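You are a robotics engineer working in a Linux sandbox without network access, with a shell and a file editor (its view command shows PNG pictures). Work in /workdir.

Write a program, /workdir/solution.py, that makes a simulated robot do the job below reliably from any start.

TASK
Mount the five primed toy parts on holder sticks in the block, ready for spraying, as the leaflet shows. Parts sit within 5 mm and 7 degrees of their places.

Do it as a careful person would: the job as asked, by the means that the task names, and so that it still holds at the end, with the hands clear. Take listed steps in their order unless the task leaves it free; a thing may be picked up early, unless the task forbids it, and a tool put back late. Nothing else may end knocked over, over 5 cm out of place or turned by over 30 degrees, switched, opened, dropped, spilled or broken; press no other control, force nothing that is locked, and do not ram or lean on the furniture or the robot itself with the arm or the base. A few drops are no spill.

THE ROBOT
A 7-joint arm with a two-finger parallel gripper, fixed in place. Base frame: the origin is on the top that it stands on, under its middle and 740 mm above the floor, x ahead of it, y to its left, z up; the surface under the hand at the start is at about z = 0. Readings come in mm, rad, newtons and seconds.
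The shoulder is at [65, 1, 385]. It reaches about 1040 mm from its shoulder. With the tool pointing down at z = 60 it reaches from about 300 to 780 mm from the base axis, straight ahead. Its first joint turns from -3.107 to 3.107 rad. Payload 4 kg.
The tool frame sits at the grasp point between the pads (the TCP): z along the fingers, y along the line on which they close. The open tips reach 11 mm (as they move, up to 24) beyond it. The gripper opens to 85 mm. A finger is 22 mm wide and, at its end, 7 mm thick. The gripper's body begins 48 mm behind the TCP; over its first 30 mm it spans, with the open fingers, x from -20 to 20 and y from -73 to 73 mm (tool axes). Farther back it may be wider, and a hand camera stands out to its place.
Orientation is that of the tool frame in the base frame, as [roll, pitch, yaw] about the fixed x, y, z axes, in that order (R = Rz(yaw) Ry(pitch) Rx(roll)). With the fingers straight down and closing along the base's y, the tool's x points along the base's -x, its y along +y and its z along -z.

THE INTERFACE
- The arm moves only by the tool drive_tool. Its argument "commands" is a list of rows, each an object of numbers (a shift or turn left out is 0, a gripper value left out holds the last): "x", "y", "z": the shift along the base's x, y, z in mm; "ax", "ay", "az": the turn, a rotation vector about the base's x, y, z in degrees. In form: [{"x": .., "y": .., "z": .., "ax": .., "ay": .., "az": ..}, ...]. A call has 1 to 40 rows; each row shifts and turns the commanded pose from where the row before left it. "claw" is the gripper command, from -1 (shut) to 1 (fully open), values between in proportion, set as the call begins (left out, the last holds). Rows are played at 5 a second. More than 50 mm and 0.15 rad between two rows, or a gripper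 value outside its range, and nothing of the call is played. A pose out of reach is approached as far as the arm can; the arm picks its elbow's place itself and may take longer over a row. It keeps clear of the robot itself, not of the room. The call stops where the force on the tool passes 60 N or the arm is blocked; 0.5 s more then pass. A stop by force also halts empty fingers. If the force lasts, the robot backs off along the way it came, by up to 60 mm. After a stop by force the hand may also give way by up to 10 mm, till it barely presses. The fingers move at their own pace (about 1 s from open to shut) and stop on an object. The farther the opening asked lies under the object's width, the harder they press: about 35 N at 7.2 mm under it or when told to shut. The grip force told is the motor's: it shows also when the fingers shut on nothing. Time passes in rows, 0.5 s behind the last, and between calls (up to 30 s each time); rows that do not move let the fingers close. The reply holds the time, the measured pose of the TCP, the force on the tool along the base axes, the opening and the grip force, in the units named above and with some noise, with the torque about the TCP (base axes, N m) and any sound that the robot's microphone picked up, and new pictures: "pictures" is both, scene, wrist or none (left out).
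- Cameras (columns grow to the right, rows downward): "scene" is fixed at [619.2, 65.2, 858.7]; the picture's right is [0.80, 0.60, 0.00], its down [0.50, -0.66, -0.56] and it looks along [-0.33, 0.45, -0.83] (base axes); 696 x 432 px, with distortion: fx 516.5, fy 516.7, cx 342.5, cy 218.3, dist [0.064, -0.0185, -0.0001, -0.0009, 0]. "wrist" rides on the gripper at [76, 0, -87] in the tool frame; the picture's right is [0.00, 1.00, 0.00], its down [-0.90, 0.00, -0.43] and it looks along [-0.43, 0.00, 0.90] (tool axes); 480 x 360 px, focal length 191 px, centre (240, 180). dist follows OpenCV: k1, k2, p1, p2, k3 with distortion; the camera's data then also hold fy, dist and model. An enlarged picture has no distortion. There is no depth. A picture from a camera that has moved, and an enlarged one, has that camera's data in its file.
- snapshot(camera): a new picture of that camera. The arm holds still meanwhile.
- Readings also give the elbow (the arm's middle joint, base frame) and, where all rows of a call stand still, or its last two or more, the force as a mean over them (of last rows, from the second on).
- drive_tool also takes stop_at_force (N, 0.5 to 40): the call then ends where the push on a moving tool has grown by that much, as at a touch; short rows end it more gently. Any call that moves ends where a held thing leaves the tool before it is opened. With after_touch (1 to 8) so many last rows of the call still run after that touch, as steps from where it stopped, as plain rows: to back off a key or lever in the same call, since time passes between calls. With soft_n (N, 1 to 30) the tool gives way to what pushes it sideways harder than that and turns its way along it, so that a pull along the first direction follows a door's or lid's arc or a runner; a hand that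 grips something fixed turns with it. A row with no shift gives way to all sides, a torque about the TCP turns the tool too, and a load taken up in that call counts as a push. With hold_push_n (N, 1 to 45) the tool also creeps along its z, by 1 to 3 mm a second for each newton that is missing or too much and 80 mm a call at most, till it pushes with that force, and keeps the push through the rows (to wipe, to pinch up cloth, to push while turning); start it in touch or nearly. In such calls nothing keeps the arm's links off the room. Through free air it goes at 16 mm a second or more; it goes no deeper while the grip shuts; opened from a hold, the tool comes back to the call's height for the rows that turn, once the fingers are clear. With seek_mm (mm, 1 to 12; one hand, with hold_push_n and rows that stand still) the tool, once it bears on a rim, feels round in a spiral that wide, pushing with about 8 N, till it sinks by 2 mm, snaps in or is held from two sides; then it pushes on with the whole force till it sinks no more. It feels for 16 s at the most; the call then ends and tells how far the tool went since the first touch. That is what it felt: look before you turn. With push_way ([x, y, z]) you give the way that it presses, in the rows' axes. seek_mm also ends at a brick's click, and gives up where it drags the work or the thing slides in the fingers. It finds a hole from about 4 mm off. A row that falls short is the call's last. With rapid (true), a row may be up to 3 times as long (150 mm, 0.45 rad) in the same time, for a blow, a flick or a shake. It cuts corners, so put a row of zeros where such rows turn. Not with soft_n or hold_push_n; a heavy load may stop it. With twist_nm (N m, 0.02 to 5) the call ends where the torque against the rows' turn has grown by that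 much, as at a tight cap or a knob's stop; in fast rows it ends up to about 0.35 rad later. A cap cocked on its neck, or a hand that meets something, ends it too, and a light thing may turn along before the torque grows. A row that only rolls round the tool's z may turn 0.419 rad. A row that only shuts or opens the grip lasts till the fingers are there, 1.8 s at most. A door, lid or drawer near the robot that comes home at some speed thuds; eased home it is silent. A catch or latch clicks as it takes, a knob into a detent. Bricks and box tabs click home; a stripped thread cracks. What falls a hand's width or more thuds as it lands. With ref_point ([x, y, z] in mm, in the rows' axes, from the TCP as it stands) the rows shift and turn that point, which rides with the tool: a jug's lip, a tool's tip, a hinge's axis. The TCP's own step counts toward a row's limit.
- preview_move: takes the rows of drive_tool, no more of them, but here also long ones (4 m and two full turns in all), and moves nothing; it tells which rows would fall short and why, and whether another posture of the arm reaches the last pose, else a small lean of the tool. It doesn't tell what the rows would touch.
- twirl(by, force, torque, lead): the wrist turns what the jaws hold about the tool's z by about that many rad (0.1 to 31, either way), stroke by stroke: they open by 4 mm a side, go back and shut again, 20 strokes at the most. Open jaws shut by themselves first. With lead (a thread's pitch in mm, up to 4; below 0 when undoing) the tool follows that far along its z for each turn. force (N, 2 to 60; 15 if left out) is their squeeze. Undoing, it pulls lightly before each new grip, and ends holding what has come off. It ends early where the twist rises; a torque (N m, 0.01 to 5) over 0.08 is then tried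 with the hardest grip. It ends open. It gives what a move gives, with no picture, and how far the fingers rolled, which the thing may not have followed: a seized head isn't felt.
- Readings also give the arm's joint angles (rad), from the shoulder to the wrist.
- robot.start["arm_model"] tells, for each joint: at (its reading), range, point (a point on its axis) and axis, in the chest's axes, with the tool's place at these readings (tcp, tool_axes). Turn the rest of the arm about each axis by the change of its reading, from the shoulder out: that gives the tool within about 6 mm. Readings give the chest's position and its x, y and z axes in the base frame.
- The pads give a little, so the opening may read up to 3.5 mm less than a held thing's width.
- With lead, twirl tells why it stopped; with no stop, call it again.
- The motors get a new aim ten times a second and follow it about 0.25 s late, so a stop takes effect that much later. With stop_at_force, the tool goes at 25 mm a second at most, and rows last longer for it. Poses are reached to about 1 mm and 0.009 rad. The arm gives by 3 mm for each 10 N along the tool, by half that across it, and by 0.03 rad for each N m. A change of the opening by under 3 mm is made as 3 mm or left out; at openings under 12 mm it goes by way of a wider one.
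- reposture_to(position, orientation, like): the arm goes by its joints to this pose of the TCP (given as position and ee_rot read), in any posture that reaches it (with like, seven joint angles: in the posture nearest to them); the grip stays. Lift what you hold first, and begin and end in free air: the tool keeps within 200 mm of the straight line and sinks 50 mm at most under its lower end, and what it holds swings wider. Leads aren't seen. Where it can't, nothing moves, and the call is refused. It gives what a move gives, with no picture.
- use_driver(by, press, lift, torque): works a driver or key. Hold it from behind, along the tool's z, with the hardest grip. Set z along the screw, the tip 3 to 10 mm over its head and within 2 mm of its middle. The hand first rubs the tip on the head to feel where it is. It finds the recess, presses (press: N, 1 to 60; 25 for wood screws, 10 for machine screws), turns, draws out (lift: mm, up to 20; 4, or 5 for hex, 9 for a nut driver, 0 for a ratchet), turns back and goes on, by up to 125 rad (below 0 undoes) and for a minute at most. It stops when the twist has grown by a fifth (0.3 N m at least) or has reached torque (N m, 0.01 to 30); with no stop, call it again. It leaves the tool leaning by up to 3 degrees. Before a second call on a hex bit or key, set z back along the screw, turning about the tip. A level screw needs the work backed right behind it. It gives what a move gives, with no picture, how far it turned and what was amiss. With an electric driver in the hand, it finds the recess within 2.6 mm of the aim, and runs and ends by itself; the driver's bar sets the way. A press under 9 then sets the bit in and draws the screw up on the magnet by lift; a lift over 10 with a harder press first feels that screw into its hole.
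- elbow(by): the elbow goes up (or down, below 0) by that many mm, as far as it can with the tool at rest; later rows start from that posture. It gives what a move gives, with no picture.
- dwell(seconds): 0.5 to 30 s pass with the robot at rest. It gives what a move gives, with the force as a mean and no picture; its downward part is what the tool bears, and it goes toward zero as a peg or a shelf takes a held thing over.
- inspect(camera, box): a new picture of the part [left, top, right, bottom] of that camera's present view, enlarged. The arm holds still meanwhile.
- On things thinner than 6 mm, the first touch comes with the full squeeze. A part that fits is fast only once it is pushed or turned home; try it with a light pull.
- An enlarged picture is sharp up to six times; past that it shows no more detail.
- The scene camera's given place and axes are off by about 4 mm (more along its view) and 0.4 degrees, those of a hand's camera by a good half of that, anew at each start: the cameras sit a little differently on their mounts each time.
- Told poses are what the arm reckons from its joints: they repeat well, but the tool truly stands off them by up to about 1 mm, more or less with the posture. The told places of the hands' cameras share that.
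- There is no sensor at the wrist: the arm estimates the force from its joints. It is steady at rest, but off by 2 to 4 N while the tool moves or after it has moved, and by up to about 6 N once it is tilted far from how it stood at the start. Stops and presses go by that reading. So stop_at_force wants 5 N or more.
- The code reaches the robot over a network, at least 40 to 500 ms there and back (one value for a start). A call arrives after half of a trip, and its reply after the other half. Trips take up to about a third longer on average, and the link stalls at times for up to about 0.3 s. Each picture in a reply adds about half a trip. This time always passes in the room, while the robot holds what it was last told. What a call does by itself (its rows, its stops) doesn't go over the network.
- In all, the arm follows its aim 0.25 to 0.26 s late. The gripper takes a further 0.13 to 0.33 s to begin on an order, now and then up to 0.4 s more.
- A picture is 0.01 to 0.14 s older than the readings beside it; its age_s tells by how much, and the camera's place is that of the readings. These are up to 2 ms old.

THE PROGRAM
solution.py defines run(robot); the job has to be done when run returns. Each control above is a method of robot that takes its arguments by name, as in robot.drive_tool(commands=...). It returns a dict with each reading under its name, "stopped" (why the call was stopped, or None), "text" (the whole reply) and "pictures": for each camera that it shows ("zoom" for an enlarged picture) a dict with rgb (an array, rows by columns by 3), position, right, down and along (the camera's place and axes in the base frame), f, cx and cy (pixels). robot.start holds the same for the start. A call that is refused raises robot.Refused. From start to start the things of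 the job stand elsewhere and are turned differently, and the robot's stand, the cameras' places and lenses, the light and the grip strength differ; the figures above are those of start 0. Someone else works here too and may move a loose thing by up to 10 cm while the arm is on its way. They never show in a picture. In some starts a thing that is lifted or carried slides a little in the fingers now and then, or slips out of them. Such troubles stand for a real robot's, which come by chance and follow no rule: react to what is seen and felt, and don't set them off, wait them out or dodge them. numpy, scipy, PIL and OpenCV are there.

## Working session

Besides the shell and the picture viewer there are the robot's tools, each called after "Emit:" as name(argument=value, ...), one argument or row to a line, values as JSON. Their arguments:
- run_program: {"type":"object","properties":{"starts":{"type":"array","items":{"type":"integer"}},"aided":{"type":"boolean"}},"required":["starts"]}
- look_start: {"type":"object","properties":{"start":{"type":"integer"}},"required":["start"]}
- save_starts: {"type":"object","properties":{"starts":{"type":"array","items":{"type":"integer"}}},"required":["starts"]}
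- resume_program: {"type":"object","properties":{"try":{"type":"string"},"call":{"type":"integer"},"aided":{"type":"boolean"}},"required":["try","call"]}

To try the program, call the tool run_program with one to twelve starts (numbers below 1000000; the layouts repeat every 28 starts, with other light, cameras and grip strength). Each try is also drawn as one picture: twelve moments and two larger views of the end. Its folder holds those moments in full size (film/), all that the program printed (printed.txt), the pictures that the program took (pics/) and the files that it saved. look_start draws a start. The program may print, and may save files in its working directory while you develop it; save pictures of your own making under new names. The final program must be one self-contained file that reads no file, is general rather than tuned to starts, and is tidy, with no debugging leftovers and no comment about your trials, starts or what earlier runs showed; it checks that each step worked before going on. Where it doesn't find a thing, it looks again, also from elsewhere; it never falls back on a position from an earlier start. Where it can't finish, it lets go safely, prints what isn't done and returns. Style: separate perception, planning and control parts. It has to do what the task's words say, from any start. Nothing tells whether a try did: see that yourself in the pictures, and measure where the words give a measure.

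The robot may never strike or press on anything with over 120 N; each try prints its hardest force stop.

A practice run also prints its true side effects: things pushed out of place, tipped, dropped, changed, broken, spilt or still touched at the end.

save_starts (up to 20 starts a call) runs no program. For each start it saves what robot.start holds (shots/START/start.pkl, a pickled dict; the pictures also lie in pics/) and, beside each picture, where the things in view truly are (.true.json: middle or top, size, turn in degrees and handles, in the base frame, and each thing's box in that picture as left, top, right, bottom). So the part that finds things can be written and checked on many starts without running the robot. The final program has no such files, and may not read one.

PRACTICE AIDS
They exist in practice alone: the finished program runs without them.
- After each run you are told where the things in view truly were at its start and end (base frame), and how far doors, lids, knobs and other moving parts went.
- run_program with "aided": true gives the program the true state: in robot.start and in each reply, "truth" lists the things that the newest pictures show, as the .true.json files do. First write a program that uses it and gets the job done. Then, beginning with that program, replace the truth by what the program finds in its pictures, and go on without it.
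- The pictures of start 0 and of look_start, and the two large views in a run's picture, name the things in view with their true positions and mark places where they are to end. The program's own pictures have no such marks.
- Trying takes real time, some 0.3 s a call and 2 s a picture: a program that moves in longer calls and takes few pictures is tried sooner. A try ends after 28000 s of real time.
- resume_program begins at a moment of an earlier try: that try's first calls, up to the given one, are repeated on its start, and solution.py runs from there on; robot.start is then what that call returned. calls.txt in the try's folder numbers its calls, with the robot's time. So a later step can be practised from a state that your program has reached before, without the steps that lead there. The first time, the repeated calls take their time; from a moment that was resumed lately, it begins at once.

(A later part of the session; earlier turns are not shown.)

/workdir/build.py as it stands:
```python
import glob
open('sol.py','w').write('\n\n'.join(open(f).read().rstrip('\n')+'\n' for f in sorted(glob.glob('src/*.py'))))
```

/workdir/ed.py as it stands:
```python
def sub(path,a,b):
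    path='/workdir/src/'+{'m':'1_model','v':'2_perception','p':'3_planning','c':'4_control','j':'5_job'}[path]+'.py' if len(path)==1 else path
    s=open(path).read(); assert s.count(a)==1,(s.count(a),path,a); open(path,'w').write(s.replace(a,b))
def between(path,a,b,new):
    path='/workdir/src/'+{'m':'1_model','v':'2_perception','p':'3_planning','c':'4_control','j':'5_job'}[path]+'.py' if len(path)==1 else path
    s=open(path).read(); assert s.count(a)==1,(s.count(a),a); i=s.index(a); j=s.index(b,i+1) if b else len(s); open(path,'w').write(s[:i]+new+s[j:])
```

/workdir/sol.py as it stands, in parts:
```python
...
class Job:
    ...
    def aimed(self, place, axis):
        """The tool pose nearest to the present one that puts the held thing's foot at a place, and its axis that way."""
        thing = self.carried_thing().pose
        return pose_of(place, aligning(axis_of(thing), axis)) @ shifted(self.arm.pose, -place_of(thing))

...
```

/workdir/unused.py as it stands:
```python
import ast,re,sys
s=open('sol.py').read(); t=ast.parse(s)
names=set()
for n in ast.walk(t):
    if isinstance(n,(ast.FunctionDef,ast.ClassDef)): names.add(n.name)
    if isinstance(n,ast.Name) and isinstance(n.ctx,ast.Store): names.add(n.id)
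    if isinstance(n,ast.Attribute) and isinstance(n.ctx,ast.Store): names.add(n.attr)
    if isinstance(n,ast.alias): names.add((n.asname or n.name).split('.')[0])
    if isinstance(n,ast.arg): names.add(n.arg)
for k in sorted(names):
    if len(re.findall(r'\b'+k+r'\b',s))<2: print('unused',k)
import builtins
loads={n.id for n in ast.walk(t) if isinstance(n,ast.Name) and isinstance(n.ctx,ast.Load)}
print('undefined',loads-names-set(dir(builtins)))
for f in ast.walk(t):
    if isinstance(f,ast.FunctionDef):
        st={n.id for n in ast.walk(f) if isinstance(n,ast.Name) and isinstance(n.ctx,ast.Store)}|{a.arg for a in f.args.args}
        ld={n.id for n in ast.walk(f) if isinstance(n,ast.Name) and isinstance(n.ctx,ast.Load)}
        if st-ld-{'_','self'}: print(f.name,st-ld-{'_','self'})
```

```bash
cd /workdir && python3 - <<'E'
from ed import *
sub('j','''"""The tool pose nearest to the present one that puts the held thing's foot at a place, and its axis that way."""''','''"""The nearest tool pose that puts the held thing's foot at a place, and its axis that way."""''')
E
python3 build.py; python3 unused.py; awk 'length>120 {print FILENAME": "FNR": "$0}' src/*.py; cat src/1_model.py
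```

```text
undefined {'trouble'}
"""Mounts five primed toy parts on holder sticks in the block, in the leaflet's order.

The parts of this file: geometry (what the things look like), perception (where they are), planning (how the arm
gets there), control (moving it) and the job itself. Lengths are in mm, poses are 4 x 4 matrices in the base frame.
"""
from collections import Counter
from copy import copy
from dataclasses import dataclass, field
from functools import lru_cache
from itertools import accumulate, product

import cv2
import numpy as np
from scipy.sparse.csgraph import dijkstra
from scipy.spatial import KDTree
from scipy.spatial.transform import Rotation

# ======================================================================================================================
# Geometry
# ======================================================================================================================

UP = np.array([0.0, 0.0, 1.0])


def first(items):
    return next(iter(items), None)


def unit(v):
    return v / np.maximum(np.linalg.norm(v, axis=-1, keepdims=True), 1e-9)


def dot(a, b):
    return np.einsum("...i,...i->...", a, b)


def turn(vector):
    """Rotation matrices of rotation vectors."""
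    vector = np.array(vector, float)
    return Rotation.from_rotvec(vector.reshape(-1, 3)).as_matrix().reshape(vector.shape[:-1] + (3, 3))


def yawed(angle):
    return turn(np.multiply.outer(angle, UP))


def pitched(angle):
    return turn(np.multiply.outer(angle, [0.0, 1.0, 0.0]))


def aligning(a, b):
    """The smallest rotation that takes direction a to direction b."""
    axis = np.cross(a, b) + 1e-7 * np.cross(a, [0.6, 0.8, 0.0])
    return turn(unit(axis) * np.arccos(np.clip(dot(a, b), -1, 1))[..., None])


def degrees_between(a, b):
    return np.degrees(np.arccos(np.clip(dot(a, b), -1, 1)))


def pose_of(place=(0, 0, 0), rotation=np.eye(3)):
    place, rotation = np.asarray(place, float), np.asarray(rotation, float)
    pose = np.zeros(np.broadcast_shapes(place.shape[:-1], rotation.shape[:-2]) + (4, 4))
    pose[..., :3, :3], pose[..., :3, 3], pose[..., 3, 3] = rotation, place, 1
    return pose


def place_of(pose):
    return pose[..., :3, 3]


def axis_of(pose):
    return pose[..., :3, 2]


def yaw_of(pose):
    return np.arctan2(pose[1, 0], pose[0, 0])


def shifted(pose, by):
    return pose_of(place_of(pose) + by, pose[..., :3, :3])


def inverse(pose):
    back = np.swapaxes(pose[..., :3, :3], -1, -2)
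    return pose_of(-np.einsum("...ij,...j->...i", back, place_of(pose)), back)


def carried(pose, points):
    """Points (n, 3) of a frame in the frame's parent, for one pose or a stack of them."""
    return np.asarray(points) @ np.swapaxes(pose[..., :3, :3], -1, -2) + place_of(pose)[..., None, :]


def pose_error(pose, target):
    """The shift and the rotation vector that lead from one pose to another."""
    return place_of(target) - place_of(pose), Rotation.from_matrix(target[:3, :3] @ pose[:3, :3].T).as_rotvec()


def circle(radius, centre, count):
    """Points and tangents of a level circle."""
    angle = np.arange(count) * 2 * np.pi / count
    spokes = np.c_[np.cos(angle), np.sin(angle), 0 * angle]
    return spokes * radius + centre, np.cross(UP, spokes)


@dataclass
class Box:
    frame: np.ndarray
    low: tuple
    high: tuple

    def moved(self, pose):
        return Box(pose @ self.frame, self.low, self.high)

    def grown(self, by):
        return Box(self.frame, np.subtract(self.low, by), np.add(self.high, by))

    def distance(self, points):
        """Signed distance of points from the box."""
        local = (points - place_of(self.frame)) @ self.frame[:3, :3]
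        beyond = np.maximum(self.low - local, local - self.high)
        return np.linalg.norm(np.maximum(beyond, 0), axis=-1) + np.minimum(beyond.max(-1), 0)

    def nearest_point(self, point):
        return carried(self.frame, np.clip(carried(inverse(self.frame), [point]), self.low, self.high))[0]

    def entry(self, origin, rays):
        """How far along each ray the box begins; infinite where the ray misses it."""
        start = (origin - place_of(self.frame)) @ self.frame[:3, :3]
        rays = rays @ self.frame[:3, :3] + 1e-9
        a, b = (self.low - start) / rays, (self.high - start) / rays
        near, far = np.minimum(a, b).max(-1), np.maximum(a, b).min(-1)
        return np.where((near < far) & (near > 0), near, np.inf)

    def rim_points(self, pitch):
        """Points along the twelve edges."""
        ticks = [np.linspace(a, b, int((b - a) / pitch) + 2) for a, b in zip(self.low, self.high)]
        points = np.array(list(product(*ticks)))
        on_faces = (np.isclose(points, self.low) | np.isclose(points, self.high)).sum(1)
        return carried(self.frame, points[on_faces >= 2])


def box(x, y, z, frame=np.eye(4)):
    return Box(frame, *np.array([sorted(x), sorted(y), sorted(z)], float).T)


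class Lathe:
    """A turned thing. Its frame lies in the middle of its foot, with z along its axis."""

    def __init__(self, name, profile, marks, waist, balls, lying_tilt, solid=None):
        self.name = name
        self.profile = np.array(profile, float)  # (radius, height), from the foot to the top
        self.marks = marks  # circles that show on an end face: (radius, height, the way the face looks)
        self.waist = waist  # the height at which it is gripped or rests when it lies
        self.balls = np.array(balls, float)  # (height, radius) of balls that cover it
        self.lying_tilt = np.radians(lying_tilt)
        self.length = self.profile[-1, 1]
        self.width = 2 * self.radius_at(waist)
        self.solid = solid  # a box that is about as good as the thing at hiding others
        self.unmarked = Lathe(name, profile, [], waist, balls, lying_tilt) if marks else self

    def radius_at(self, height):
        return np.interp(height, self.profile[:, 1], self.profile[:, 0], left=0, right=0)

    def depth_under(self, axis):
        """How far the thing reaches below its frame when its axis points that way."""
        rise = axis[..., 2:]
        return (self.profile[:, 0] * np.sqrt(np.maximum(1 - rise ** 2, 0)) - self.profile[:, 1] * rise).max(-1)


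def holder_stick(name, length):
    rod = length - 20
    profile = [(2.3, 0), (4, 2), (4, rod), (9, rod), (9, rod + 3), (7, rod + 3), (7, rod + 15), (4.7, length)]
    balls = [(h, 4.3) for h in np.arange(3, rod, 4)] + [(rod + 2, 9.2), (rod + 8, 7.5), (rod + 14, 7.5)]
    cork = box((-8, 8), (-8, 8), (rod, length))
    return Lathe(name, profile, [(4.7, length, 1)], rod - 25, balls, 90 - np.degrees(5 / rod), cork)


LONG = holder_stick("long stick", 120)
SHORT = holder_stick("short stick", 82)
HEAD = Lathe(
    "head",
    [(12.5, 0), (15.0, 1.3), (17.2, 3), (19.1, 5), (20.3, 7), (21.2, 9), (21.9, 11), (22.3, 13), (22.5, 16), (21.8, 19),
     (20.5, 22), (19.0, 25), (17.0, 28), (14.3, 31), (11.8, 33), (9.4, 35), (7.2, 37), (4.6, 40), (2.1, 44)],
    [(7.3, 0, -1), (2.1, 44, 1)], 16, [(18, 22.5), (36, 9)], 112, box((-18, 18), (-18, 18), (1, 33)))
BODY = Lathe(
    "body",
    [(13.0, 0), (15.8, 1.7), (18.0, 4), (19.4, 7), (20.0, 10), (20.4, 14), (20.45, 18), (19.85, 22), (18.8, 26),
     (17.5, 30), (15.8, 34), (13.3, 38), (10.5, 41), (7.3, 43), (5.9, 44), (5.9, 45), (7.5, 48), (7.5, 49)],
    [(7.3, 0, -1), (7.5, 49, 1)], 17, [(16, 20.5), (28, 18), (44, 9)], 105, box((-16, 16), (-16, 16), (1, 40)))
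BALL = Lathe("ball", [(21.5 * np.sin(a), 21.5 - 21.5 * np.cos(a)) for a in np.linspace(0.1, 3.04, 14)], [], 21.5, [], 0)
STICKS, PARTS = (LONG, SHORT), (HEAD, BODY)
KIT = {LONG: 3, SHORT: 2, BODY: 2, HEAD: 3}  # how many of each, in the leaflet's order
HOLDER = {LONG: LONG, SHORT: SHORT, HEAD: LONG, BODY: SHORT}
CORK_LENGTH = 17


class Slab:
    """A thing with flat faces, given by a box in its frame, and the holes in the box's top."""
    waist = 0.0

    def __init__(self, name, solid, holes=(), top_only=False):
        self.name, self.solid, self.holes, self.top_only = name, solid, np.array(holes, float), top_only


BOARD_TOP = 12.0
LANE = 48.0  # the pitch of the sticks in their rack
RACK_HEIGHT, RACK_END = 13.0, -150.5  # in the rack's frame: where the sticks' axes and their feet lie
SADDLES = [(RACK_END - along, (lane - 2) * LANE + side, 7.5) for side in (-6, 6)  # as balls
           for lane, stick in enumerate((LONG, SHORT, LONG, SHORT, LONG)) for along in (10.5, stick.length - 25.5)]
SADDLE_RADIUS = 5.5
HOLE_RADIUS, HOLE_DEPTH = 4.4, 25.0
HOLES = {LONG: [(-70, 22, 0), (0, 22, 0), (70, 22, 0)], SHORT: [(-35, -22, 0), (35, -22, 0)]}
BOARD = Slab("board", box((-340, 340), (-145, 145), (-BOARD_TOP, 0)))
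BLOCK = Slab("block", box((-105, 105), (-45, 45), (-40, 0)), HOLES[LONG] + HOLES[SHORT])
BLOCK_TOP = BOARD_TOP + 40
HALF_TURN = pose_of(rotation=yawed(np.pi))
LEAFLET = Slab("leaflet", box((-210, 210), (0, 297), (-110, 0), pose_of((0, 0, 4), turn([np.radians(60), 0, 0]))),
               top_only=True)
WALL = box((580, 2000), (-2000, 2000), (-100, 2000))  # in the rack's frame: no room is counted on past the far end
MID_BOARD = box((-260, 260), (-35, 35), (0, 200))  # in the board's frame: loads keep near here, away from the edges
TABLE = box((-3000, 3000), (-3000, 3000), (-100, 0))
UNDER_PART_HEIGHT = box((-3000, 3000), (-3000, 3000), (-100, 60))
UNDER_LEAFLET_HEIGHT = box((-3000, 3000), (-3000, 3000), (-100, 270))
STAND = [box((-100, 130), (-130, 230), (0, 108)), box((-120, -25), (125, 225), (0, 1200))]
ARM_BASE = box((8, 112), (-52, 52), (0, 450))


@dataclass(eq=False)
class Thing:
    kind: object
    pose: np.ndarray
    match: float = 0.0  # how well the pictures bear out its outline
    shown: float = 0.0  # how many whole views of it they add up to

    @property
    def middle(self):
        return place_of(self.pose) + axis_of(self.pose) * self.kind.waist

    @property
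    def evidence(self):
        return self.shown * (self.match - 0.2)

    @property
    def solid(self):
        return self.kind.solid.moved(self.pose)

    def balls(self):
        return np.c_[place_of(self.pose) + np.outer(self.kind.balls[:, 0], axis_of(self.pose)), self.kind.balls[:, 1]]


def is_near(thing, other, distance, degrees):
    return (np.linalg.norm(thing.middle - other.middle) < distance
            and degrees_between(axis_of(thing.pose), axis_of(other.pose)) < degrees)


def balls_of(things):
    return np.vstack([np.zeros((0, 4))] + [thing.balls() for thing in things])


def gap_between(thing, other):
    own, rest = thing.balls()[:, None], other.balls()
    return (np.linalg.norm(own[..., :3] - rest[:, :3], axis=-1) - own[..., 3] - rest[:, 3]).min()


def overlaps(thing, others):
    """Whether much of a thing lies where others are."""
    own, rest = thing.balls()[:, None], balls_of(others)
    gaps = np.linalg.norm(own[..., :3] - rest[:, :3], axis=-1) / (own[..., 3] + rest[:, 3])
    return (gaps < (1.1 if thing.kind in STICKS else 0.6)).any(1).mean() > 0.45


@dataclass
class World:
    """What is known of the workplace."""
    board: Thing
    leaflet: Thing = None
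    block: Thing = None
    rack: np.ndarray = None  # in the board's frame
    loose: list = field(default_factory=list)
    mounted: dict = field(default_factory=dict)  # (kind, number of the hole) -> thing

    @property
    def things(self):
        return self.loose + list(self.mounted.values())

    @property
    def upright(self):
        """The way that the block's holes point."""
        return axis_of(self.block.pose)

    @property
    def block_may_lean(self):
        """The block stands level, unless it reaches well over the board's edge."""
        corners = self.block.solid.rim_points(300) * [1, 1, 0] + UP * BOARD_TOP / 2
        return self.board.solid.distance(corners).max() > 25

    def seat(self, kind, hole, lift=0.0):
        """Where the foot of a thing belongs, or the place that much above it."""
        stick = HOLDER[kind]
        rise = 0 if kind is stick else stick.length - CORK_LENGTH
        return carried(self.block.pose, HOLES[stick])[hole] + self.upright * (rise - HOLE_DEPTH + lift)

    def seated(self, kind, hole):
        return Thing(kind, pose_of(self.seat(kind, hole), self.block.pose[:3, :3]))

    def free_holes(self, kind):
        """The holes that are ready for a thing of that kind, the farthest from the robot first."""
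        holes = [hole for hole in range(KIT[kind])
                 if (kind, hole) not in self.mounted and (kind in STICKS or (HOLDER[kind], hole) in self.mounted)]
        return sorted(holes, key=lambda hole: -np.linalg.norm(self.seat(kind, hole)[:2]))

    def floor_at(self, points):
        """The height of the block under points, or of the board under or close by them, else that of the table."""
        flat = points * [1, 1, 0]
        return np.select([self.block.solid.distance(flat + UP * (BLOCK_TOP - 10)) < 1,
                          self.board.solid.distance(flat + UP * BOARD_TOP / 2) < 7], [BLOCK_TOP, BOARD_TOP], 0.0)


def finger_reach(opening):
    """How far the finger tips stand beyond the TCP."""
    return np.interp(opening, [0, 25, 40, 55, 70, 85], [24.5, 24.3, 23.0, 20.5, 16.5, 11.0])


def hand_boxes(opening, closing_to=None):
    """The fingers and the rest of the hand as boxes in the tool frame."""
    inner, tip = opening / 2, finger_reach(opening)
    end = tip if closing_to is None else finger_reach(closing_to)
    widest = max(66, inner + 31)
    fingers, rest = [], [
        box((-20, 20), (-42, 42), (-100, -48)), box((-38, 38), (-38, 38), (-310, -98)),
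        box((-56, -30), (-25, 25), (-121, -84)), box((30, 76), (-50, 50), (-170, -138))]
    for side in (-1, 1):
        fingers += [box((-11, 11), (side * inner, side * (inner + 7)), (tip - 38, end)),
                    box((-11, 11), (side * (inner + 7), side * (inner + 14)), (tip - 38, end - 6))]
        rest += [box((-14, 14), (side * inner, side * (inner + 31)), (tip - 58, tip - 38)),
                 box((-20, 20), (side * 8, side * (inner + 12)), (-80, tip - 58)),
                 box((-14, 14), (side * 20, side * (widest + inner + 31) / 2), (-50, tip - 58)),
                 box((-14, 14), (side * 20, side * widest), (-95, -50))]
    return fingers, rest


def cork_room(stick, poses):
    """For poses of a held stick in the tool frame: how far its collar and its cork keep from the fingers."""
    rims = np.vstack([circle(radius, height * UP, 20)[0] for radius, height in stick.profile[3:7]])
    tip = finger_reach(stick.width)
    return np.min([box((-11, 11), (side * stick.width / 2, side * 40), (tip - 58, tip)).distance(carried(poses, rims))
                   for side in (-1, 1)], (0, -1))


def can_be_held(kind, poses):
    """For poses in the tool frame: whether a thing is between the pads, and no part of it in the fingers."""
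    if kind in PARTS:
        return np.full(poses.shape[:-2], True)
    tip = finger_reach(kind.width)
    rod = carried(poses, np.outer(np.arange(0, kind.length - 20, 5), UP))
    return (box((-11, 11), (-4, 4), (tip - 38, tip)).distance(rod).min(-1) < 3) & (cork_room(kind, poses) > -2.5)


HAND_CAMERA_BOX = box((30, 97), (-14, 14), (-126, -84))
HAND_CAMERA = pose_of((76, 0, -87), np.array([[0, 1, 0], [-0.9026, 0, -0.4305], [-0.4305, 0, 0.9026]]).T)
SIGHT_PAST_FINGERS = HAND_CAMERA @ pose_of(rotation=turn([np.radians(13), 0, 0]))
```

```bash
cd /workdir && cat src/5_job.py
```

```text
# ======================================================================================================================
# The job
# ======================================================================================================================

class Job:
    MOST_TROUBLES, MOST_TRIPS, MOST_PUSHES = 16, 70, 10
    CERTAIN, CLEAR, SEEN, FAINT = 0.52, 0.39, 0.3, 0.22  # how well a thing's outline is matched
    WELL_SEATED, SEATED = (3.3, 4.5), (5.0, 7.0)  # how far (mm, degrees) a thing should be, and may be, off its place
    PROBES = (0, 0), (1.5, 0), (-1.5, 0), (0, 1.5), (0, -1.5)  # aims round a mouth: along the pads and across them

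    def __init__(self, robot):
        self.setbacks = (Trouble, robot.Refused, ValueError)  # the last where a fit has nothing to go on
        self.arm = Arm(robot)
        self.eyes = Eyes(robot, self.arm)
        self.planner = Planner(self.arm.kinematics, self.eyes.lens(self.eyes.scene))
        self.world = None
        self.held = None  # in the tool's frame
        self.in_doubt = False  # of how the held thing lies in the fingers
        self.is_due = True  # whether the held thing is to be mounted, and not only to be put aside
        self.calibrated = False
        self.lost = 0  # how many things the last search didn't find
        self.suspects = []  # finds that have led to nothing
        self.false_alarms = 0
        self.deliveries = 0  # how often the held thing has been on its way
        self.mountings = Counter()  # how often each seat has been filled

    def run(self):
        troubles = trips = 0
        surveyed = current = False
        while troubles < self.MOST_TROUBLES and trips < self.MOST_TRIPS:
            try:
                if not current:
                    self.survey()
                    surveyed = current = True
                if self.held or self.open_steps():
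                    trips, surveyed = trips + 1, False
                    current = self.deliver() if self.held else self.take_on_next()
                elif surveyed:
                    break
                else:
                    current = False
            except self.setbacks as trouble:
                print("Trouble:", trouble)
                troubles, current = troubles + 1, False
        self.wind_up()

    def open_steps(self):
        """The kinds that wait to be mounted and are at hand, in the leaflet's order."""
        at_hand = {thing.kind for thing in self.world.loose}
        return [kind for kind in KIT if kind in at_hand and self.world.free_holes(kind)]

    def take_on_next(self):
        """Begins the first open step: fetches a thing for it or, where none can be gripped, one that lies in the way,
        or else pushes one free. Returns whether all places are still known."""
        world = self.world
        for kind in self.open_steps():
            wanted = [thing for thing in world.loose if thing.kind is kind]
            in_the_way = [thing for thing in world.loose
                          if thing.kind is not kind and min(gap_between(thing, other) for other in wanted) < 25]
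            for things, self.is_due in ((wanted, True), (in_the_way, False)):
                grasp = self.planner.choose_grasp(world, things, self.arm.angles, self.is_due)
                if grasp:
                    self.fetch(grasp)
                    return True
            for thing in wanted if len(self.planner.pushed) < self.MOST_PUSHES else []:
                push = self.planner.choose_push(world, thing, self.arm.angles)
                if push:
                    self.nudge(push)
                    return False
            self.suspects += wanted
        raise Trouble("none of the things that are left can be gripped")

    def wind_up(self):
        """Leaves the hand empty and clear, and tells what isn't done."""
        for _ in range(8):
            try:
                if not self.held:
                    self.rise_to(300)
                    break
                self.is_due = False
                self.deliver()
            except self.setbacks as trouble:
                print("Trouble:", trouble)
        done = Counter(kind for kind, _ in self.world.mounted) if self.world else Counter()
        left = [f"{count} x {kind.name}" for kind, count in (Counter(KIT) - done).items()]
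        print("Not mounted: " + ", ".join(left) if left else "All five parts are mounted.")

    # Moving

    def check_grip(self):
        if self.held and self.arm.opening < 0.6 * self.held.kind.width:
            name, self.held = self.held.kind.name, None
            raise Trouble(f"the {name} has left the fingers")

    def check_move(self, arrived):
        self.check_grip()
        if not arrived:
            raise Trouble(f"a move fell short ({self.arm.stopped})")

    def rise_to(self, height):
        if self.arm.pose[2, 3] < height:
            self.arm.glide(shifted(self.arm.pose, UP * (height - self.arm.pose[2, 3])), pace=40)

    def travel(self, stance):
        """Brings the tool to a stance's hover."""
        if not stance:
            raise Trouble("no pose of the arm is free for the next step")
        space = Space(self.world, ground=UNDER_PART_HEIGHT)  # loose things may have been moved into the way
        route = self.planner.route(space, self.arm.angles, stance.angles, self.arm.opening, self.held)
        self.planner.shunned.append(stance.pose)
        if not route:
            self.rise_to(self.arm.pose[2, 3] + 60)
            raise Trouble("no free way to the next pose")
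        for angles in route:
            self.check_move(self.arm.swing(angles))
        self.planner.shunned.pop()

    def let_go(self):
        """Opens the fingers round the held thing, which now stands by itself, and draws back."""
        opening, clear = self.planner.way_out(Space(self.world), self.arm.pose, self.arm.angles, self.held.kind)
        self.arm.open_to(opening)
        self.held = None
        self.check_move(self.arm.glide(clear))

    # Looking

    def carried_thing(self):
        return Thing(self.held.kind, self.arm.pose @ self.held.pose)

    def in_sight(self):
        return self.world.things + ([self.carried_thing()] if self.held else [])

    def missing(self, *kinds):
        return sum(KIT[kind] for kind in kinds) - sum(thing.kind in kinds for thing in self.in_sight())

    def blinded(self, views, things=()):
        for view in views:
            view.add_blinds([thing.solid.grown(-1) for thing in (self.world.block, self.world.leaflet, *things)])
        return views

    def look_at(self, points, margin=15.0):
        return self.blinded([self.eyes.look(camera, points, margin) for camera in (self.eyes.wrist, self.eyes.scene)])

    def look_from(self, target, distance, headings, slant=0):
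        self.travel(self.planner.viewpoint(Space(self.world), target, distance, headings, slant, self.arm.angles))

    def look_over_board(self, target=(0, 0, 0), slant=0):
        """Takes the hand camera to where it overlooks a place, given in the board's frame."""
        board = self.world.board
        self.look_from(carried(board.pose, [target])[0], 450, yaw_of(board.pose) + np.array([0, np.pi]), slant)

    def look_aside(self, side):
        self.look_over_board((0, 220 * side, 60), 15)
        return self.eyes.look(self.eyes.wrist)

    def get_bearings(self):
        """Finds the board, the leaflet and the block."""
        self.rise_to(380)
        board = find_board([self.eyes.look(self.eyes.scene)])
        if board.evidence < 0.25:
            self.rise_to(self.arm.pose[2, 3] + 100)
            board = find_board([self.eyes.look(camera) for camera in (self.eyes.scene, self.eyes.wrist)])
        if board.evidence < 0.1:
            raise Trouble("the board isn't in sight")
        level = pose_of(board.middle * [1, 1, 0] + UP * BOARD_TOP, yawed(yaw_of(board.pose)))
        world = self.world = World(Thing(BOARD, level))
        self.look_over_board()
        wide = [self.eyes.look(camera) for camera in (self.eyes.scene, self.eyes.wrist)]
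        world.board = refound_board(world.board, wide[1:])
        if world.board.match < self.SEEN:
            raise Trouble("the hand camera doesn't find the board")
        wide += [self.look_aside(side) for side in (-1, 1)]
        shift_camera(wide[0], refound_board(world.board, wide[:1]).middle - world.board.middle)
        world.leaflet = find_leaflet(wide, world.board)
        world.block = find_block(wide[:2], world.board)
        self.calibrate(wide)
        fit({world.leaflet: LEAFLET_PLAY}, wide, (10, 6, 4, 2))

    def calibrate(self, wide):
        """Learns from close looks at the block how the cameras truly sit. A second try looks from other places."""
        world, eyes = self.world, self.eyes
        scene = eyes.look(eyes.scene, world.block.solid.rim_points(300), 40)
        close, poses, heading = [], [], np.arctan2(self.arm.pose[1, 1], self.arm.pose[0, 1])
        for turned, distance, slant in ((0, 230, 0), (2.0, 280, 30), (-2.0, 280, 30)):
            self.look_from(world.block.middle, distance, [heading + turned], slant)
            close.append(eyes.look(eyes.wrist, world.block.solid.rim_points(300), 30))
            poses.append(self.arm.pose)
        world.block = calibrate_hand_camera(world.block, close)
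        world.board = refound_board(world.board, wide[1:])
        calibrate_scene_camera(world, wide[0], scene)
        fit({world.block: ON_THE_LEVEL, world.board: ON_THE_LEVEL, eyes.wrist: HAND_CAMERA_PLAY,
             eyes.scene: SCENE_CAMERA_PLAY}, close + wide + [scene], (3, 2, 1, 1))
        if min(match_of(world.block, [view])[0] for view in close + [scene]) < self.SEEN:
            eyes.wrist.pose, eyes.scene.pose = np.eye(4), np.eye(4)
            self.planner.shunned += poses
            raise Trouble("the pictures of the block don't agree")
        self.calibrated = True

    def survey(self):
        """Finds all things anew, and looks from further places while any is missing. Suspect finds come last."""
        if not self.calibrated:
            self.get_bearings()
        if not self.held:
            self.arm.open_to(max(self.arm.opening, 26))
        suspects = []
        for along, slant in ((0, 0), (200, 15), (-200, 15), (0, 30)):
            self.look_over_board((along, 0, 0), slant)
            self.take_stock(again=slant > 0)
            suspects += [thing for thing in self.world.loose if self.is_suspect(thing)]
            self.world.loose = [thing for thing in self.world.loose if thing not in suspects]
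            if self.missing(*KIT) <= self.lost:
                break
        for thing in suspects:
            self.admit(thing, [], self.FAINT)
        self.lost, self.suspects = self.missing(*KIT), []
        if self.lost:
            print("Not all things are in sight.")

    def is_suspect(self, thing):
        return any(other.kind is thing.kind and is_near(thing, other, 8, 180) for other in self.suspects)

    def take_stock(self, again):
        """Checks what was known, then seeks the rest. Looking again, it keeps hidden finds and takes fainter ones."""
        world, least = self.world, self.FAINT if again else self.SEEN
        tiles = [carried(world.board.pose, grid((150, 180), 30, (0, 40)) + [x, 0, 0]) for x in (-290, 0, 290)]
        views = [self.eyes.look(camera, tile) for tile in tiles for camera in (self.eyes.wrist, self.eyes.scene)]
        self.refind_slabs(views)
        former, world.loose = world.loose, []
        if self.mountings:
            self.check_seats()
        self.blinded(views, world.mounted.values())
        for thing in [thing for thing in former if not self.is_suspect(thing)]:
            found = follow(thing, views, former)
            if found.shown > 0.5 and is_near(found, thing, 4, 6):
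                self.admit(found, views, least)
            elif again and found.shown <= 0.5:
                self.admit(thing, [], least)
        put_off = []
        for thing, bonus in self.guesses(views):
            if thing.match + bonus > self.CERTAIN and not self.is_suspect(thing):
                self.admit(thing, views, least)
            else:
                put_off.append((thing.match + bonus - self.is_suspect(thing), thing))
        for _, thing in sorted(put_off, key=lambda guess: -guess[0]):
            self.admit(thing, views, least)
        for kind in STICKS:
            if again and self.missing(kind):
                close = self.look_at(world.block.solid.rim_points(300), 100)
                for stick in sticks_at_block(kind, close, world, self.in_sight()):
                    self.admit(stick, close, self.SEEN)
        lying = [thing for thing in world.loose if thing.kind in STICKS]
        if lying and world.rack is None:
            world.rack = find_rack(world.board, lying)
        world.loose = [racked(thing, views, world, self.in_sight()) for thing in world.loose]

    def refind_slabs(self, views):
        """Follows the board, which slides under a light push, and finds the block wherever it has got to."""
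        world = self.world
        board = best_fit([Thing(BOARD, world.board.pose)], views, (8, 4, 2, 1), others=self.in_sight())
        if board.match > self.SEEN:
            world.board = board
        play = LEANING if world.block_may_lean else ON_THE_LEVEL
        block = best_fit([Thing(BLOCK, world.block.pose)], views, (3, 2, 1), play, self.in_sight())
        if block.match < self.SEEN:
            block = find_block(views, world.board, world.block)
        if block.match < 0.6 * self.SEEN:
            raise Trouble("the block isn't in sight")
        world.block = block

    def admit(self, thing, views, least):
        """Enters a find as a loose thing, if it matches well enough, has its room, and the kit has one left for it."""
        if (thing.match > least and self.missing(thing.kind) and not overlaps(thing, self.in_sight())
                and (thing.kind in PARTS or not views or is_stick_coloured(thing, views, self.world.board))):
            self.world.loose.append(thing)

    def guesses(self, views):
        """Guesses at things, each with a bonus on its match, for as long as such things are missing."""
        world = self.world
        for cork in cork_spots(views, world, self.in_sight()):
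            if self.missing(*STICKS):
                yield from identify_stick(cork, views, world, self.in_sight())
        for middle in round_spots(views, world, self.in_sight()) if self.missing(*PARTS) else []:
            kinds = [kind for kind in PARTS if self.missing(kind)]
            if kinds:
                close = self.blinded([self.eyes.look(self.eyes.scene, middle[None], 45)], world.mounted.values())
                white = whiteness(middle, views, world.board)
                yield identify_part(middle, close + views, world, kinds, white, self.in_sight()), 0

    def check_seats(self):
        """Looks at each seat that has been filled. What is hidden there keeps its entry."""
        world, capped = self.world, set()
        expected = {key: world.seated(*key) for key in self.mountings}
        world.mounted = {key: expected[key] for key in world.mounted}
        views = self.look_at(np.vstack([on_axis(thing, (25, thing.kind.length)) for thing in expected.values()]), 30)
        for key in sorted(expected, key=lambda key: key[0] in STICKS):
            kind, hole = key
            if key in capped:
                world.mounted[key] = expected[key]
                continue
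            found = follow(expected[key], views, self.in_sight())
            if found.shown < 0.3:
                is_there = key in world.mounted
            else:
                is_there = found.match > (self.FAINT if world.mounted.pop(key, None) else self.CLEAR)
                if is_there:
                    self.book(found, hole)
            if is_there:
                capped.add((HOLDER[kind], hole))

    def book(self, thing, hole):
        """Enters a thing that was seen at a seat as mounted, or as loose if it has to be mounted anew."""
        key = thing.kind, hole
        limits = self.WELL_SEATED if thing.kind in PARTS and self.mountings[key] < 3 else self.SEATED
        if is_near(thing, self.world.seated(*key), *limits):
            self.world.mounted[key] = thing
        else:
            print(f"A {thing.kind.name} sits askew.")
            self.world.loose.append(thing)

    def check_surroundings(self):
        """Raises trouble if something has been moved since it was last seen."""
        world, eyes = self.world, self.eyes
        views = self.blinded([eyes.look(eyes.wrist), eyes.look(eyes.scene, world.board.solid.rim_points(700))])
        gone = [thing for thing in world.loose + [world.block] if has_gone(thing, views, self.in_sight())]
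        if gone and self.false_alarms < 2:
            self.false_alarms += 1
            raise Trouble(f"a {gone[0].kind.name} isn't where it was")

    # Handling

    def fetch(self, grasp):
        """Picks a thing up, unless a closer look calls for a new plan."""
        world, arm = self.world, self.arm
        planned, stance, kind = grasp.thing, grasp.stance, grasp.thing.kind
        arm.open_to(grasp.opening)
        self.travel(stance)
        self.check_surroundings()
        views, others = self.look_at(planned.balls()[:, :3], 30), [t for t in world.things if t is not planned]
        thing = follow(planned, views, others)
        if kind in STICKS and abs(axis_of(thing.pose)[2]) < 0.5:
            thing = racked(resloped(thing, views, world, others), views, world, others)
        if kind in PARTS and thing.middle[2] < world.floor_at(thing.middle) + 30:
            thing = identify_part(thing.middle + axis_of(thing.pose), views, world, [kind], others=others)
        if thing.match < self.FAINT:
            self.planner.shunned.append(stance.pose)
            self.suspects.append(planned)
            raise Trouble(f"the {kind.name} isn't where it was")
        world.loose[world.loose.index(planned)] = thing
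        if not is_near(thing, planned, 5, 10):
            return
        target = self.planner.adjusted(world, grasp, thing)
        way_back = place_of(stance.hover) - place_of(stance.pose)
        self.check_move(arm.glide(shifted(target, way_back * 0.7)))
        arrived = arm.glide(target, pace=5, stop_at_force=12) and arm.settle(target)
        if arrived:
            in_hand = inverse(arm.pose) @ thing.pose
            arm.open_to(0)
        if not arrived or not -5 < arm.opening - kind.width < (2 if kind in STICKS else 8):
            self.planner.shunned.append(stance.pose)
            opening = arm.opening
            self.suspects += [thing] * (opening < 3)
            arm.open_to(max(grasp.opening, opening + 6))
            arm.glide(shifted(arm.pose, way_back))
            raise Trouble(f"the grip on the {kind.name} failed at an opening of {opening:.0f} mm")
        world.loose.remove(thing)
        self.held, self.deliveries = Thing(kind, in_hand), 0
        self.check_move(arm.glide(shifted(arm.pose, UP * 12), pace=6))
        self.check_move(arm.glide(shifted(arm.pose, self.planner.lift_off(world, self.held, arm.angles, way_back))))
        self.measure_held(self.look_at(self.carried_thing().balls()[:, :3], 45))

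    def nudge(self, push):
        """Pushes a thing along with the shut fingers, as far as it goes easily."""
        arm = self.arm
        arm.open_to(0)
        self.travel(push.stance)
        self.check_surroundings()
        if arm.glide(push.stance.pose, pace=5, stop_at_force=12):
            arm.glide(shifted(push.stance.pose, push.shift), pace=2, stop_at_force=8)
            arm.glide(shifted(arm.pose, -3 * unit(push.shift)))
        self.rise_to(push.stance.hover[2, 3])

    def measure_held(self, views):
        """Finds the held thing anew. The hand camera alone, which sees it end on, isn't trusted with a big change."""
        expected = self.carried_thing()
        thing = find_held(expected, self.arm.pose, views, self.world.things)
        is_credible = is_near(thing, expected, 8, 10) or is_borne_out(thing, views[1:], self.SEEN)
        self.in_doubt = is_refuted(thing, views) or not is_credible
        if thing.match > self.SEEN and not self.in_doubt:
            self.held.pose = inverse(self.arm.pose) @ thing.pose

    def examine_held(self):
        """Shows the held thing to the scene camera, to settle how it lies in the fingers."""
        stance = self.planner.showing(self.world, self.held, self.arm.angles)
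        self.travel(stance)
        self.planner.shunned.append(stance.pose)
        self.measure_held(self.look_at(self.carried_thing().balls()[:, :3], 60))

    def deliver(self):
        """Mounts the held thing, or sets it down for a better grip. Returns whether all places are still known."""
        self.deliveries += 1
        if self.in_doubt and self.deliveries <= 4:
            self.examine_held()
        may_mount = self.is_due and self.deliveries <= 3
        hole, stance = self.planner.delivery(self.world, self.held, self.arm.angles, may_mount)
        if hole is None:
            self.set_down(stance)
            return False
        key = self.held.kind, hole
        self.mount(hole, stance)
        return bool(self.held) or key in self.world.mounted

    def aimed(self, place, axis):
        """The nearest tool pose that puts the held thing's foot at a place, and its axis that way."""
        thing = self.carried_thing().pose
        return pose_of(place, aligning(axis_of(thing), axis)) @ shifted(self.arm.pose, -place_of(thing))

    def set_down(self, stance):
        self.travel(stance)
        goal = stance.pose @ self.held.pose
        self.check_surroundings()
        self.measure_held(self.look_at(self.carried_thing().balls()[:, :3], 30))
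        if self.in_doubt and self.deliveries < 4:
            return
        target = self.aimed(place_of(goal), axis_of(goal))
        self.check_move(self.arm.glide(shifted(target, UP * 30)))
        self.arm.glide(target, pace=4, stop_at_force=12)
        self.check_grip()
        self.world.loose.append(self.carried_thing())
        self.let_go()

    def sight_seat(self, hole):
        """Measures the held thing and its seat in the same pictures. Returns the middle of the hole's or cork's top."""
        world, kind, arm = self.world, self.held.kind, self.arm
        key = HOLDER[kind], hole
        holder = Thing(key[0], world.mounted[key].pose) if kind in PARTS else None
        mouth = world.seat(kind, hole, CORK_LENGTH if holder else HOLE_DEPTH)
        spots = np.vstack([self.carried_thing().balls()[:, :3], mouth, world.seat(*key, HOLE_DEPTH)])
        views = self.look_at(spots, 45)
        views[1].camera = Camera("scene", self.eyes.scene.pose)
        self.measure_held(views)
        thing, block, lean = self.carried_thing(), Thing(BLOCK, world.block.pose), 0.7 * world.block_may_lean
        plays = {thing: held_play(arm.pose), block: Play((2, 2, 0.7), (lean, lean, 0.5)),
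                 views[1].camera: Play((1, 1, 1), (0, 0, 0))}
        others = [t for k, t in world.mounted.items() if k != key] + world.loose + [thing]
        if holder:
            plays[holder] = Play((1.5, 1.5, 0.7), (1, 1, 0))
            others.append(holder)
        fit(plays, views, (3, 2, 1, 0.7), others)
        seat = holder if holder and holder.shown > 0.2 else block
        if seat.shown > 0.2 and seat.match < self.FAINT:
            raise Trouble(f"the seat of the {kind.name} isn't where it was")
        self.held.pose = inverse(arm.pose) @ thing.pose
        if block.match >= self.FAINT:
            world.block = block
        if holder:
            world.mounted[key] = holder
            return carried(holder.pose, [UP * holder.kind.length])[0]
        return world.seat(kind, hole, HOLE_DEPTH)

    def mount(self, hole, stance):
        """Brings the held thing onto its seat and lets go, unless it has slid so far that a new plan is needed."""
        world, kind, arm = self.world, self.held.kind, self.arm
        planned = self.held.pose
        gap = max((stance.pose @ planned)[2, 3] - world.seat(kind, hole)[2], 0) + 0.5

        def plan_holds():
            slid, turned = map(np.linalg.norm, pose_error(planned, self.held.pose))
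            seated = self.aimed(world.seat(kind, hole, gap), world.upright)
            room = min(Space(world).hand_room(seated, open_width(kind), kind.width))
            return not self.in_doubt and slid < 20 and turned < 0.3 and room > 0

        self.travel(stance)
        self.check_surroundings()
        mouth = self.sight_seat(hole)
        for probe in self.PROBES[:1 + 2 * self.deliveries]:
            if plan_holds():
                self.check_move(arm.glide(self.aimed(mouth + UP * 8, world.upright)))
                mouth = self.sight_seat(hole)
            if not plan_holds():
                self.rise_to(stance.hover[2, 3])
                return
            across = unit(arm.pose[:3, 1] * [1, 1, 0])
            aim = mouth + world.upright * 3 + np.dot(probe, [np.cross(UP, across), across])
            self.check_move(arm.settle(self.aimed(aim, world.upright)))
            start = arm.pose
            if self.push_home(mouth, world.seat(kind, hole, gap)) and self.looks_seated(hole, gap):
                return self.leave_mounted(hole)
            self.rise_to(start[2, 3] + 5)
        self.planner.shunned.append(stance.pose)
        self.in_doubt = True
        self.rise_to(stance.hover[2, 3])
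        raise Trouble(f"the {kind.name} doesn't go onto its seat")

    def push_home(self, mouth, seat):
        """Lowers the held thing straight from over the mouth, then onto its seat. Returns whether it got there, or
        so far that a part slides home once it is let go."""
        def over(point):
            return self.carried_thing().pose[2, 3] - point[2]

        arm, up = self.arm, self.world.upright
        if arm.glide(shifted(arm.pose, -up * (over(mouth) + 8)), pace=2, stop_at_force=16) and over(mouth) < -4.5:
            arm.glide(self.aimed(seat, up), pace=4, stop_at_force=30)
        self.check_grip()
        return over(seat) < (8 if self.held.kind in PARTS else 3)

    def looks_seated(self, hole, gap):
        """Whether the pictures leave the held thing on its seat, and don't show it pushed aside in the fingers."""
        views = self.look_at(self.carried_thing().balls()[:, :3], 30)
        thing = find_held(self.carried_thing(), self.arm.pose, views, self.world.things)
        off = on_axis(thing, [20])[0] - self.world.seat(thing.kind, hole, 20)  # about the mouth's height
        rise, lean = (10, 15) if thing.kind in PARTS else (6, 8)
        return (np.linalg.norm(off[:2]) < 4 and off[2] < gap + rise and degrees_between(axis_of(thing.pose), UP) < lean
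                and not is_refuted(thing, views))

    def leave_mounted(self, hole):
        """Lets go of a seated thing and checks that it stays in its place."""
        world, kind = self.world, self.held.kind
        if kind in PARTS:
            self.right_holder(hole)
        placed = world.seated(kind, hole)
        self.mountings[kind, hole] += 1
        self.false_alarms = 0
        world.mounted[kind, hole] = placed
        self.let_go()
        thing = follow(placed, self.look_at(placed.balls()[:, :3], 30), world.things)
        if thing.match < self.FAINT:
            raise Trouble(f"the {kind.name} isn't seen on its seat")
        del world.mounted[kind, hole]
        self.book(thing, hole)

    def right_holder(self, hole):
        """A leaning stick has its foot at the wall of its hole: tilting it the other way brings the foot back."""
        holder = self.world.mounted[HOLDER[self.held.kind], hole]
        lean = (axis_of(holder.pose) - self.world.upright) * [1, 1, 0]
        if np.linalg.norm(lean) > 0.018:
            upright = self.arm.pose
            self.arm.glide(shifted(upright, -unit(lean) * 0.018 * holder.kind.length), pace=1)
            self.arm.glide(upright, pace=1)
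        self.check_grip()


def run(robot):
    Job(robot).run()
```

Emit:
run_program(
  starts=[139,143,166,171],
)

```text
start 139: the program ran to its end; ended at 692 s after 499 calls; force stops 0; side effects: none; picture: runs/038_start139/film.png
truly, at the start (base frame, mm): stick block middle [594.0, -10.0, 32.0], turned 145.0 degrees; long holder stick middle [524.0, -168.0, 25.0], turned 135.0 degrees; long holder stick middle [457.0, -99.0, 25.0], turned 135.0 degrees; long holder stick middle [389.0, -31.0, 25.0], turned 135.0 degrees; short holder stick middle [504.0, -120.0, 25.0], turned 135.0 degrees; short holder stick middle [437.0, -52.0, 25.0], turned 135.0 degrees; primed toy head middle [913.0, 292.0, 17.0], turned 16.0 degrees; primed toy head middle [707.0, 264.0, 34.0], turned -28.0 degrees; primed toy head middle [727.0, 183.0, 34.0], turned 159.0 degrees; primed toy body middle [717.0, 43.0, 37.0], turned 109.0 degrees; primed toy body middle [585.0, 209.0, 37.0], turned -2.0 degrees; work board middle [603.0, 51.0, 12.0], turned 45.0 degrees; spraying stand leaflet middle [338.0, 235.0, 133.0], turned 42.0 degrees
truly, at the end (base frame, mm): stick block middle [594.0, -10.0, 32.0], turned 145.0 degrees; long holder stick middle [581.0, -28.0, 87.0], turned 155.0 degrees; long holder stick middle [639.0, -68.0, 87.0], turned 156.0 degrees; long holder stick middle [524.0, 12.0, 87.0], turned 66.0 degrees; short holder stick middle [578.0, 28.0, 68.0], turned 126.0 degrees; short holder stick middle [635.0, -12.0, 68.0], turned 126.0 degrees; primed toy head middle [525.0, 12.0, 152.0], turned -138.0 degrees; primed toy head middle [581.0, -28.0, 152.0], turned -157.0 degrees; primed toy head middle [639.0, -69.0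, 152.0], turned 151.0 degrees; primed toy body middle [577.0, 28.0, 117.0], turned 90.0 degrees; primed toy body middle [635.0, -12.0, 117.0], turned -12.0 degrees; work board middle [603.0, 51.0, 12.0], turned 45.0 degrees; spraying stand leaflet middle [338.0, 235.0, 133.0], turned 42.0 degrees
Trouble: the long stick doesn't go onto its seat; All five parts are mounted. [779s]

start 143: the program ran to its end; ended at 838 s after 549 calls; force stops 0; side effects: none; picture: runs/038_start143/film.png
truly, at the start (base frame, mm): stick block middle [504.0, -43.0, 32.0], turned 93.0 degrees; long holder stick middle [767.0, -78.0, 25.0], turned -135.0 degrees; long holder stick middle [699.0, -146.0, 25.0], turned -135.0 degrees; long holder stick middle [631.0, -214.0, 25.0], turned -135.0 degrees; short holder stick middle [720.0, -99.0, 25.0], turned -135.0 degrees; short holder stick middle [652.0, -167.0, 25.0], turned -135.0 degrees; primed toy head middle [515.0, 234.0, 34.0], turned 168.0 degrees; primed toy head middle [368.0, 291.0, 34.0], turned -31.0 degrees; primed toy head middle [617.0, 98.0, 34.0], turned 159.0 degrees; primed toy body middle [301.0, 181.0, 37.0], turned -20.0 degrees; primed toy body middle [377.0, 397.0, 17.0], turned -114.0 degrees
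truly, at the end (base frame, mm): stick block middle [489.0, -97.0, 32.0], turned 93.0 degrees; long holder stick middle [467.0, -97.0, 87.0], turned 140.0 degrees; long holder stick middle [470.0, -167.0, 87.0], turned 145.0 degrees; long holder stick middle [464.0, -28.0, 87.0], turned -132.0 degrees; short holder stick middle [509.0, -61.0, 68.0], turned 82.0 degrees; short holder stick middle [512.0, -130.0, 68.0], turned 77.0 degrees; primed toy head middle [467.0, -97.0, 152.0], turned 149.0 degrees; primed toy head middle [470.0, -167.0, 152.0], turned 27.0 degrees; primed toy head middle [464.0, -27.0, 152.0], turned -103.0 degrees; primed toy body middle [513.0, -129.0, 117.0], turned -61.0 degrees; primed toy body middle [509.0, -60.0, 117.0], turned -118.0 degrees; work board middle [548.0, -1.0, 12.0], turned 135.0 degrees; spraying stand leaflet middle [351.0, -243.0, 133.0], turned 141.0 degrees
Trouble: a block isn't where it was; A head sits askew.; All five parts are mounted. [945s]

start 166: the program ran to its end; ended at 610 s after 456 calls; force stops 0; side effects: none; picture: runs/038_start166/film.png
truly, at the start (base frame, mm): stick block middle [310.0, 289.0, 32.0], turned 87.0 degrees; long holder stick middle [428.0, 72.0, 25.0], turned 177.0 degrees; long holder stick middle [332.0, 78.0, 25.0], turned 177.0 degrees; long holder stick middle [236.0, 83.0, 25.0], turned 177.0 degrees; short holder stick middle [381.0, 94.0, 25.0], turned 177.0 degrees; short holder stick middle [285.0, 100.0, 25.0], turned 177.0 degrees; primed toy head middle [318.0, 598.0, 34.0], turned 102.0 degrees; primed toy head middle [463.0, 681.0, 17.0], turned -61.0 degrees; primed toy head middle [390.0, 436.0, 34.0], turned -77.0 degrees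; primed toy body middle [412.0, 258.0, 37.0], turned 15.0 degrees; primed toy body middle [458.0, 526.0, 37.0], turned -120.0 degrees; work board middle [340.0, 288.0, 12.0], turned 87.0 degrees
truly, at the end (base frame, mm): stick block middle [310.0, 290.0, 32.0], turned 87.0 degrees; long holder stick middle [292.0, 361.0, 87.0], turned -55.0 degrees; long holder stick middle [288.0, 291.0, 87.0], turned -56.0 degrees; long holder stick middle [284.0, 221.0, 87.0], turned -47.0 degrees; short holder stick middle [334.0, 323.0, 68.0], turned -45.0 degrees; short holder stick middle [330.0, 253.0, 68.0], turned -43.0 degrees; primed toy head middle [288.0, 291.0, 152.0], turned 93.0 degrees; primed toy head middle [283.0, 221.0, 152.0], turned 75.0 degrees; primed toy head middle [292.0, 361.0, 152.0], turned -76.0 degrees; primed toy body middle [334.0, 323.0, 117.0], turned 25.0 degrees; primed toy body middle [330.0, 253.0, 117.0], turned -59.0 degrees; work board middle [340.0, 288.0, 12.0], turned 87.0 degrees; spraying stand leaflet middle [23.0, 466.0, 133.0], turned 84.0 degrees
truly, parts that move: teal mailer right inner wall turns from 90 (shut) to 0 (open) degrees: 0 at the start, 0 to 0 on the way, 0 at the end
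All five parts are mounted. [700s]

start 171: the program ran to its end; ended at 623 s after 434 calls; force stops 0; side effects: none; picture: runs/038_start171/film.png
truly, at the start (base frame, mm): stick block middle [504.0, -43.0, 32.0], turned 93.0 degrees; long holder stick middle [767.0, -78.0, 25.0], turned -135.0 degrees; long holder stick middle [699.0, -146.0, 25.0], turned -135.0 degrees; long holder stick middle [631.0, -214.0, 25.0], turned -135.0 degrees; short holder stick middle [720.0, -99.0, 25.0], turned -135.0 degrees; short holder stick middle [652.0, -167.0, 25.0], turned -135.0 degrees; primed toy head middle [515.0, 234.0, 34.0], turned 168.0 degrees; primed toy head middle [368.0, 291.0, 34.0], turned -31.0 degrees; primed toy head middle [617.0, 98.0, 34.0], turned 159.0 degrees; primed toy body middle [301.0, 181.0, 37.0], turned -20.0 degrees; primed toy body middle [377.0, 397.0, 17.0], turned -114.0 degrees; spraying stand leaflet middle [353.0, -241.0, 133.0], turned 141.0 degrees
truly, at the end (base frame, mm): stick block middle [504.0, -43.0, 32.0], turned 93.0 degrees; long holder stick middle [478.0, 26.0, 87.0], turned 114.0 degrees; long holder stick middle [482.0, -44.0, 87.0], turned 145.0 degrees; long holder stick middle [486.0, -114.0, 87.0], turned 145.0 degrees; short holder stick middle [524.0, -7.0, 68.0], turned 85.0 degrees; short holder stick middle [529.0, -76.0, 68.0], turned 77.0 degrees; primed toy head middle [482.0, -44.0, 152.0], turned -163.0 degrees; primed toy head middle [478.0, 26.0, 152.0], turned -50.0 degrees; primed toy head middle [487.0, -115.0, 152.0], turned 148.0 degrees; primed toy body middle [529.0, -76.0, 117.0], turned -59.0 degrees; primed toy body middle [525.0, -7.0, 117.0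], turned -109.0 degrees; work board middle [548.0, -1.0, 12.0], turned 135.0 degrees; spraying stand leaflet middle [353.0, -241.0, 133.0], turned 141.0 degrees
All five parts are mounted. [747s]
```

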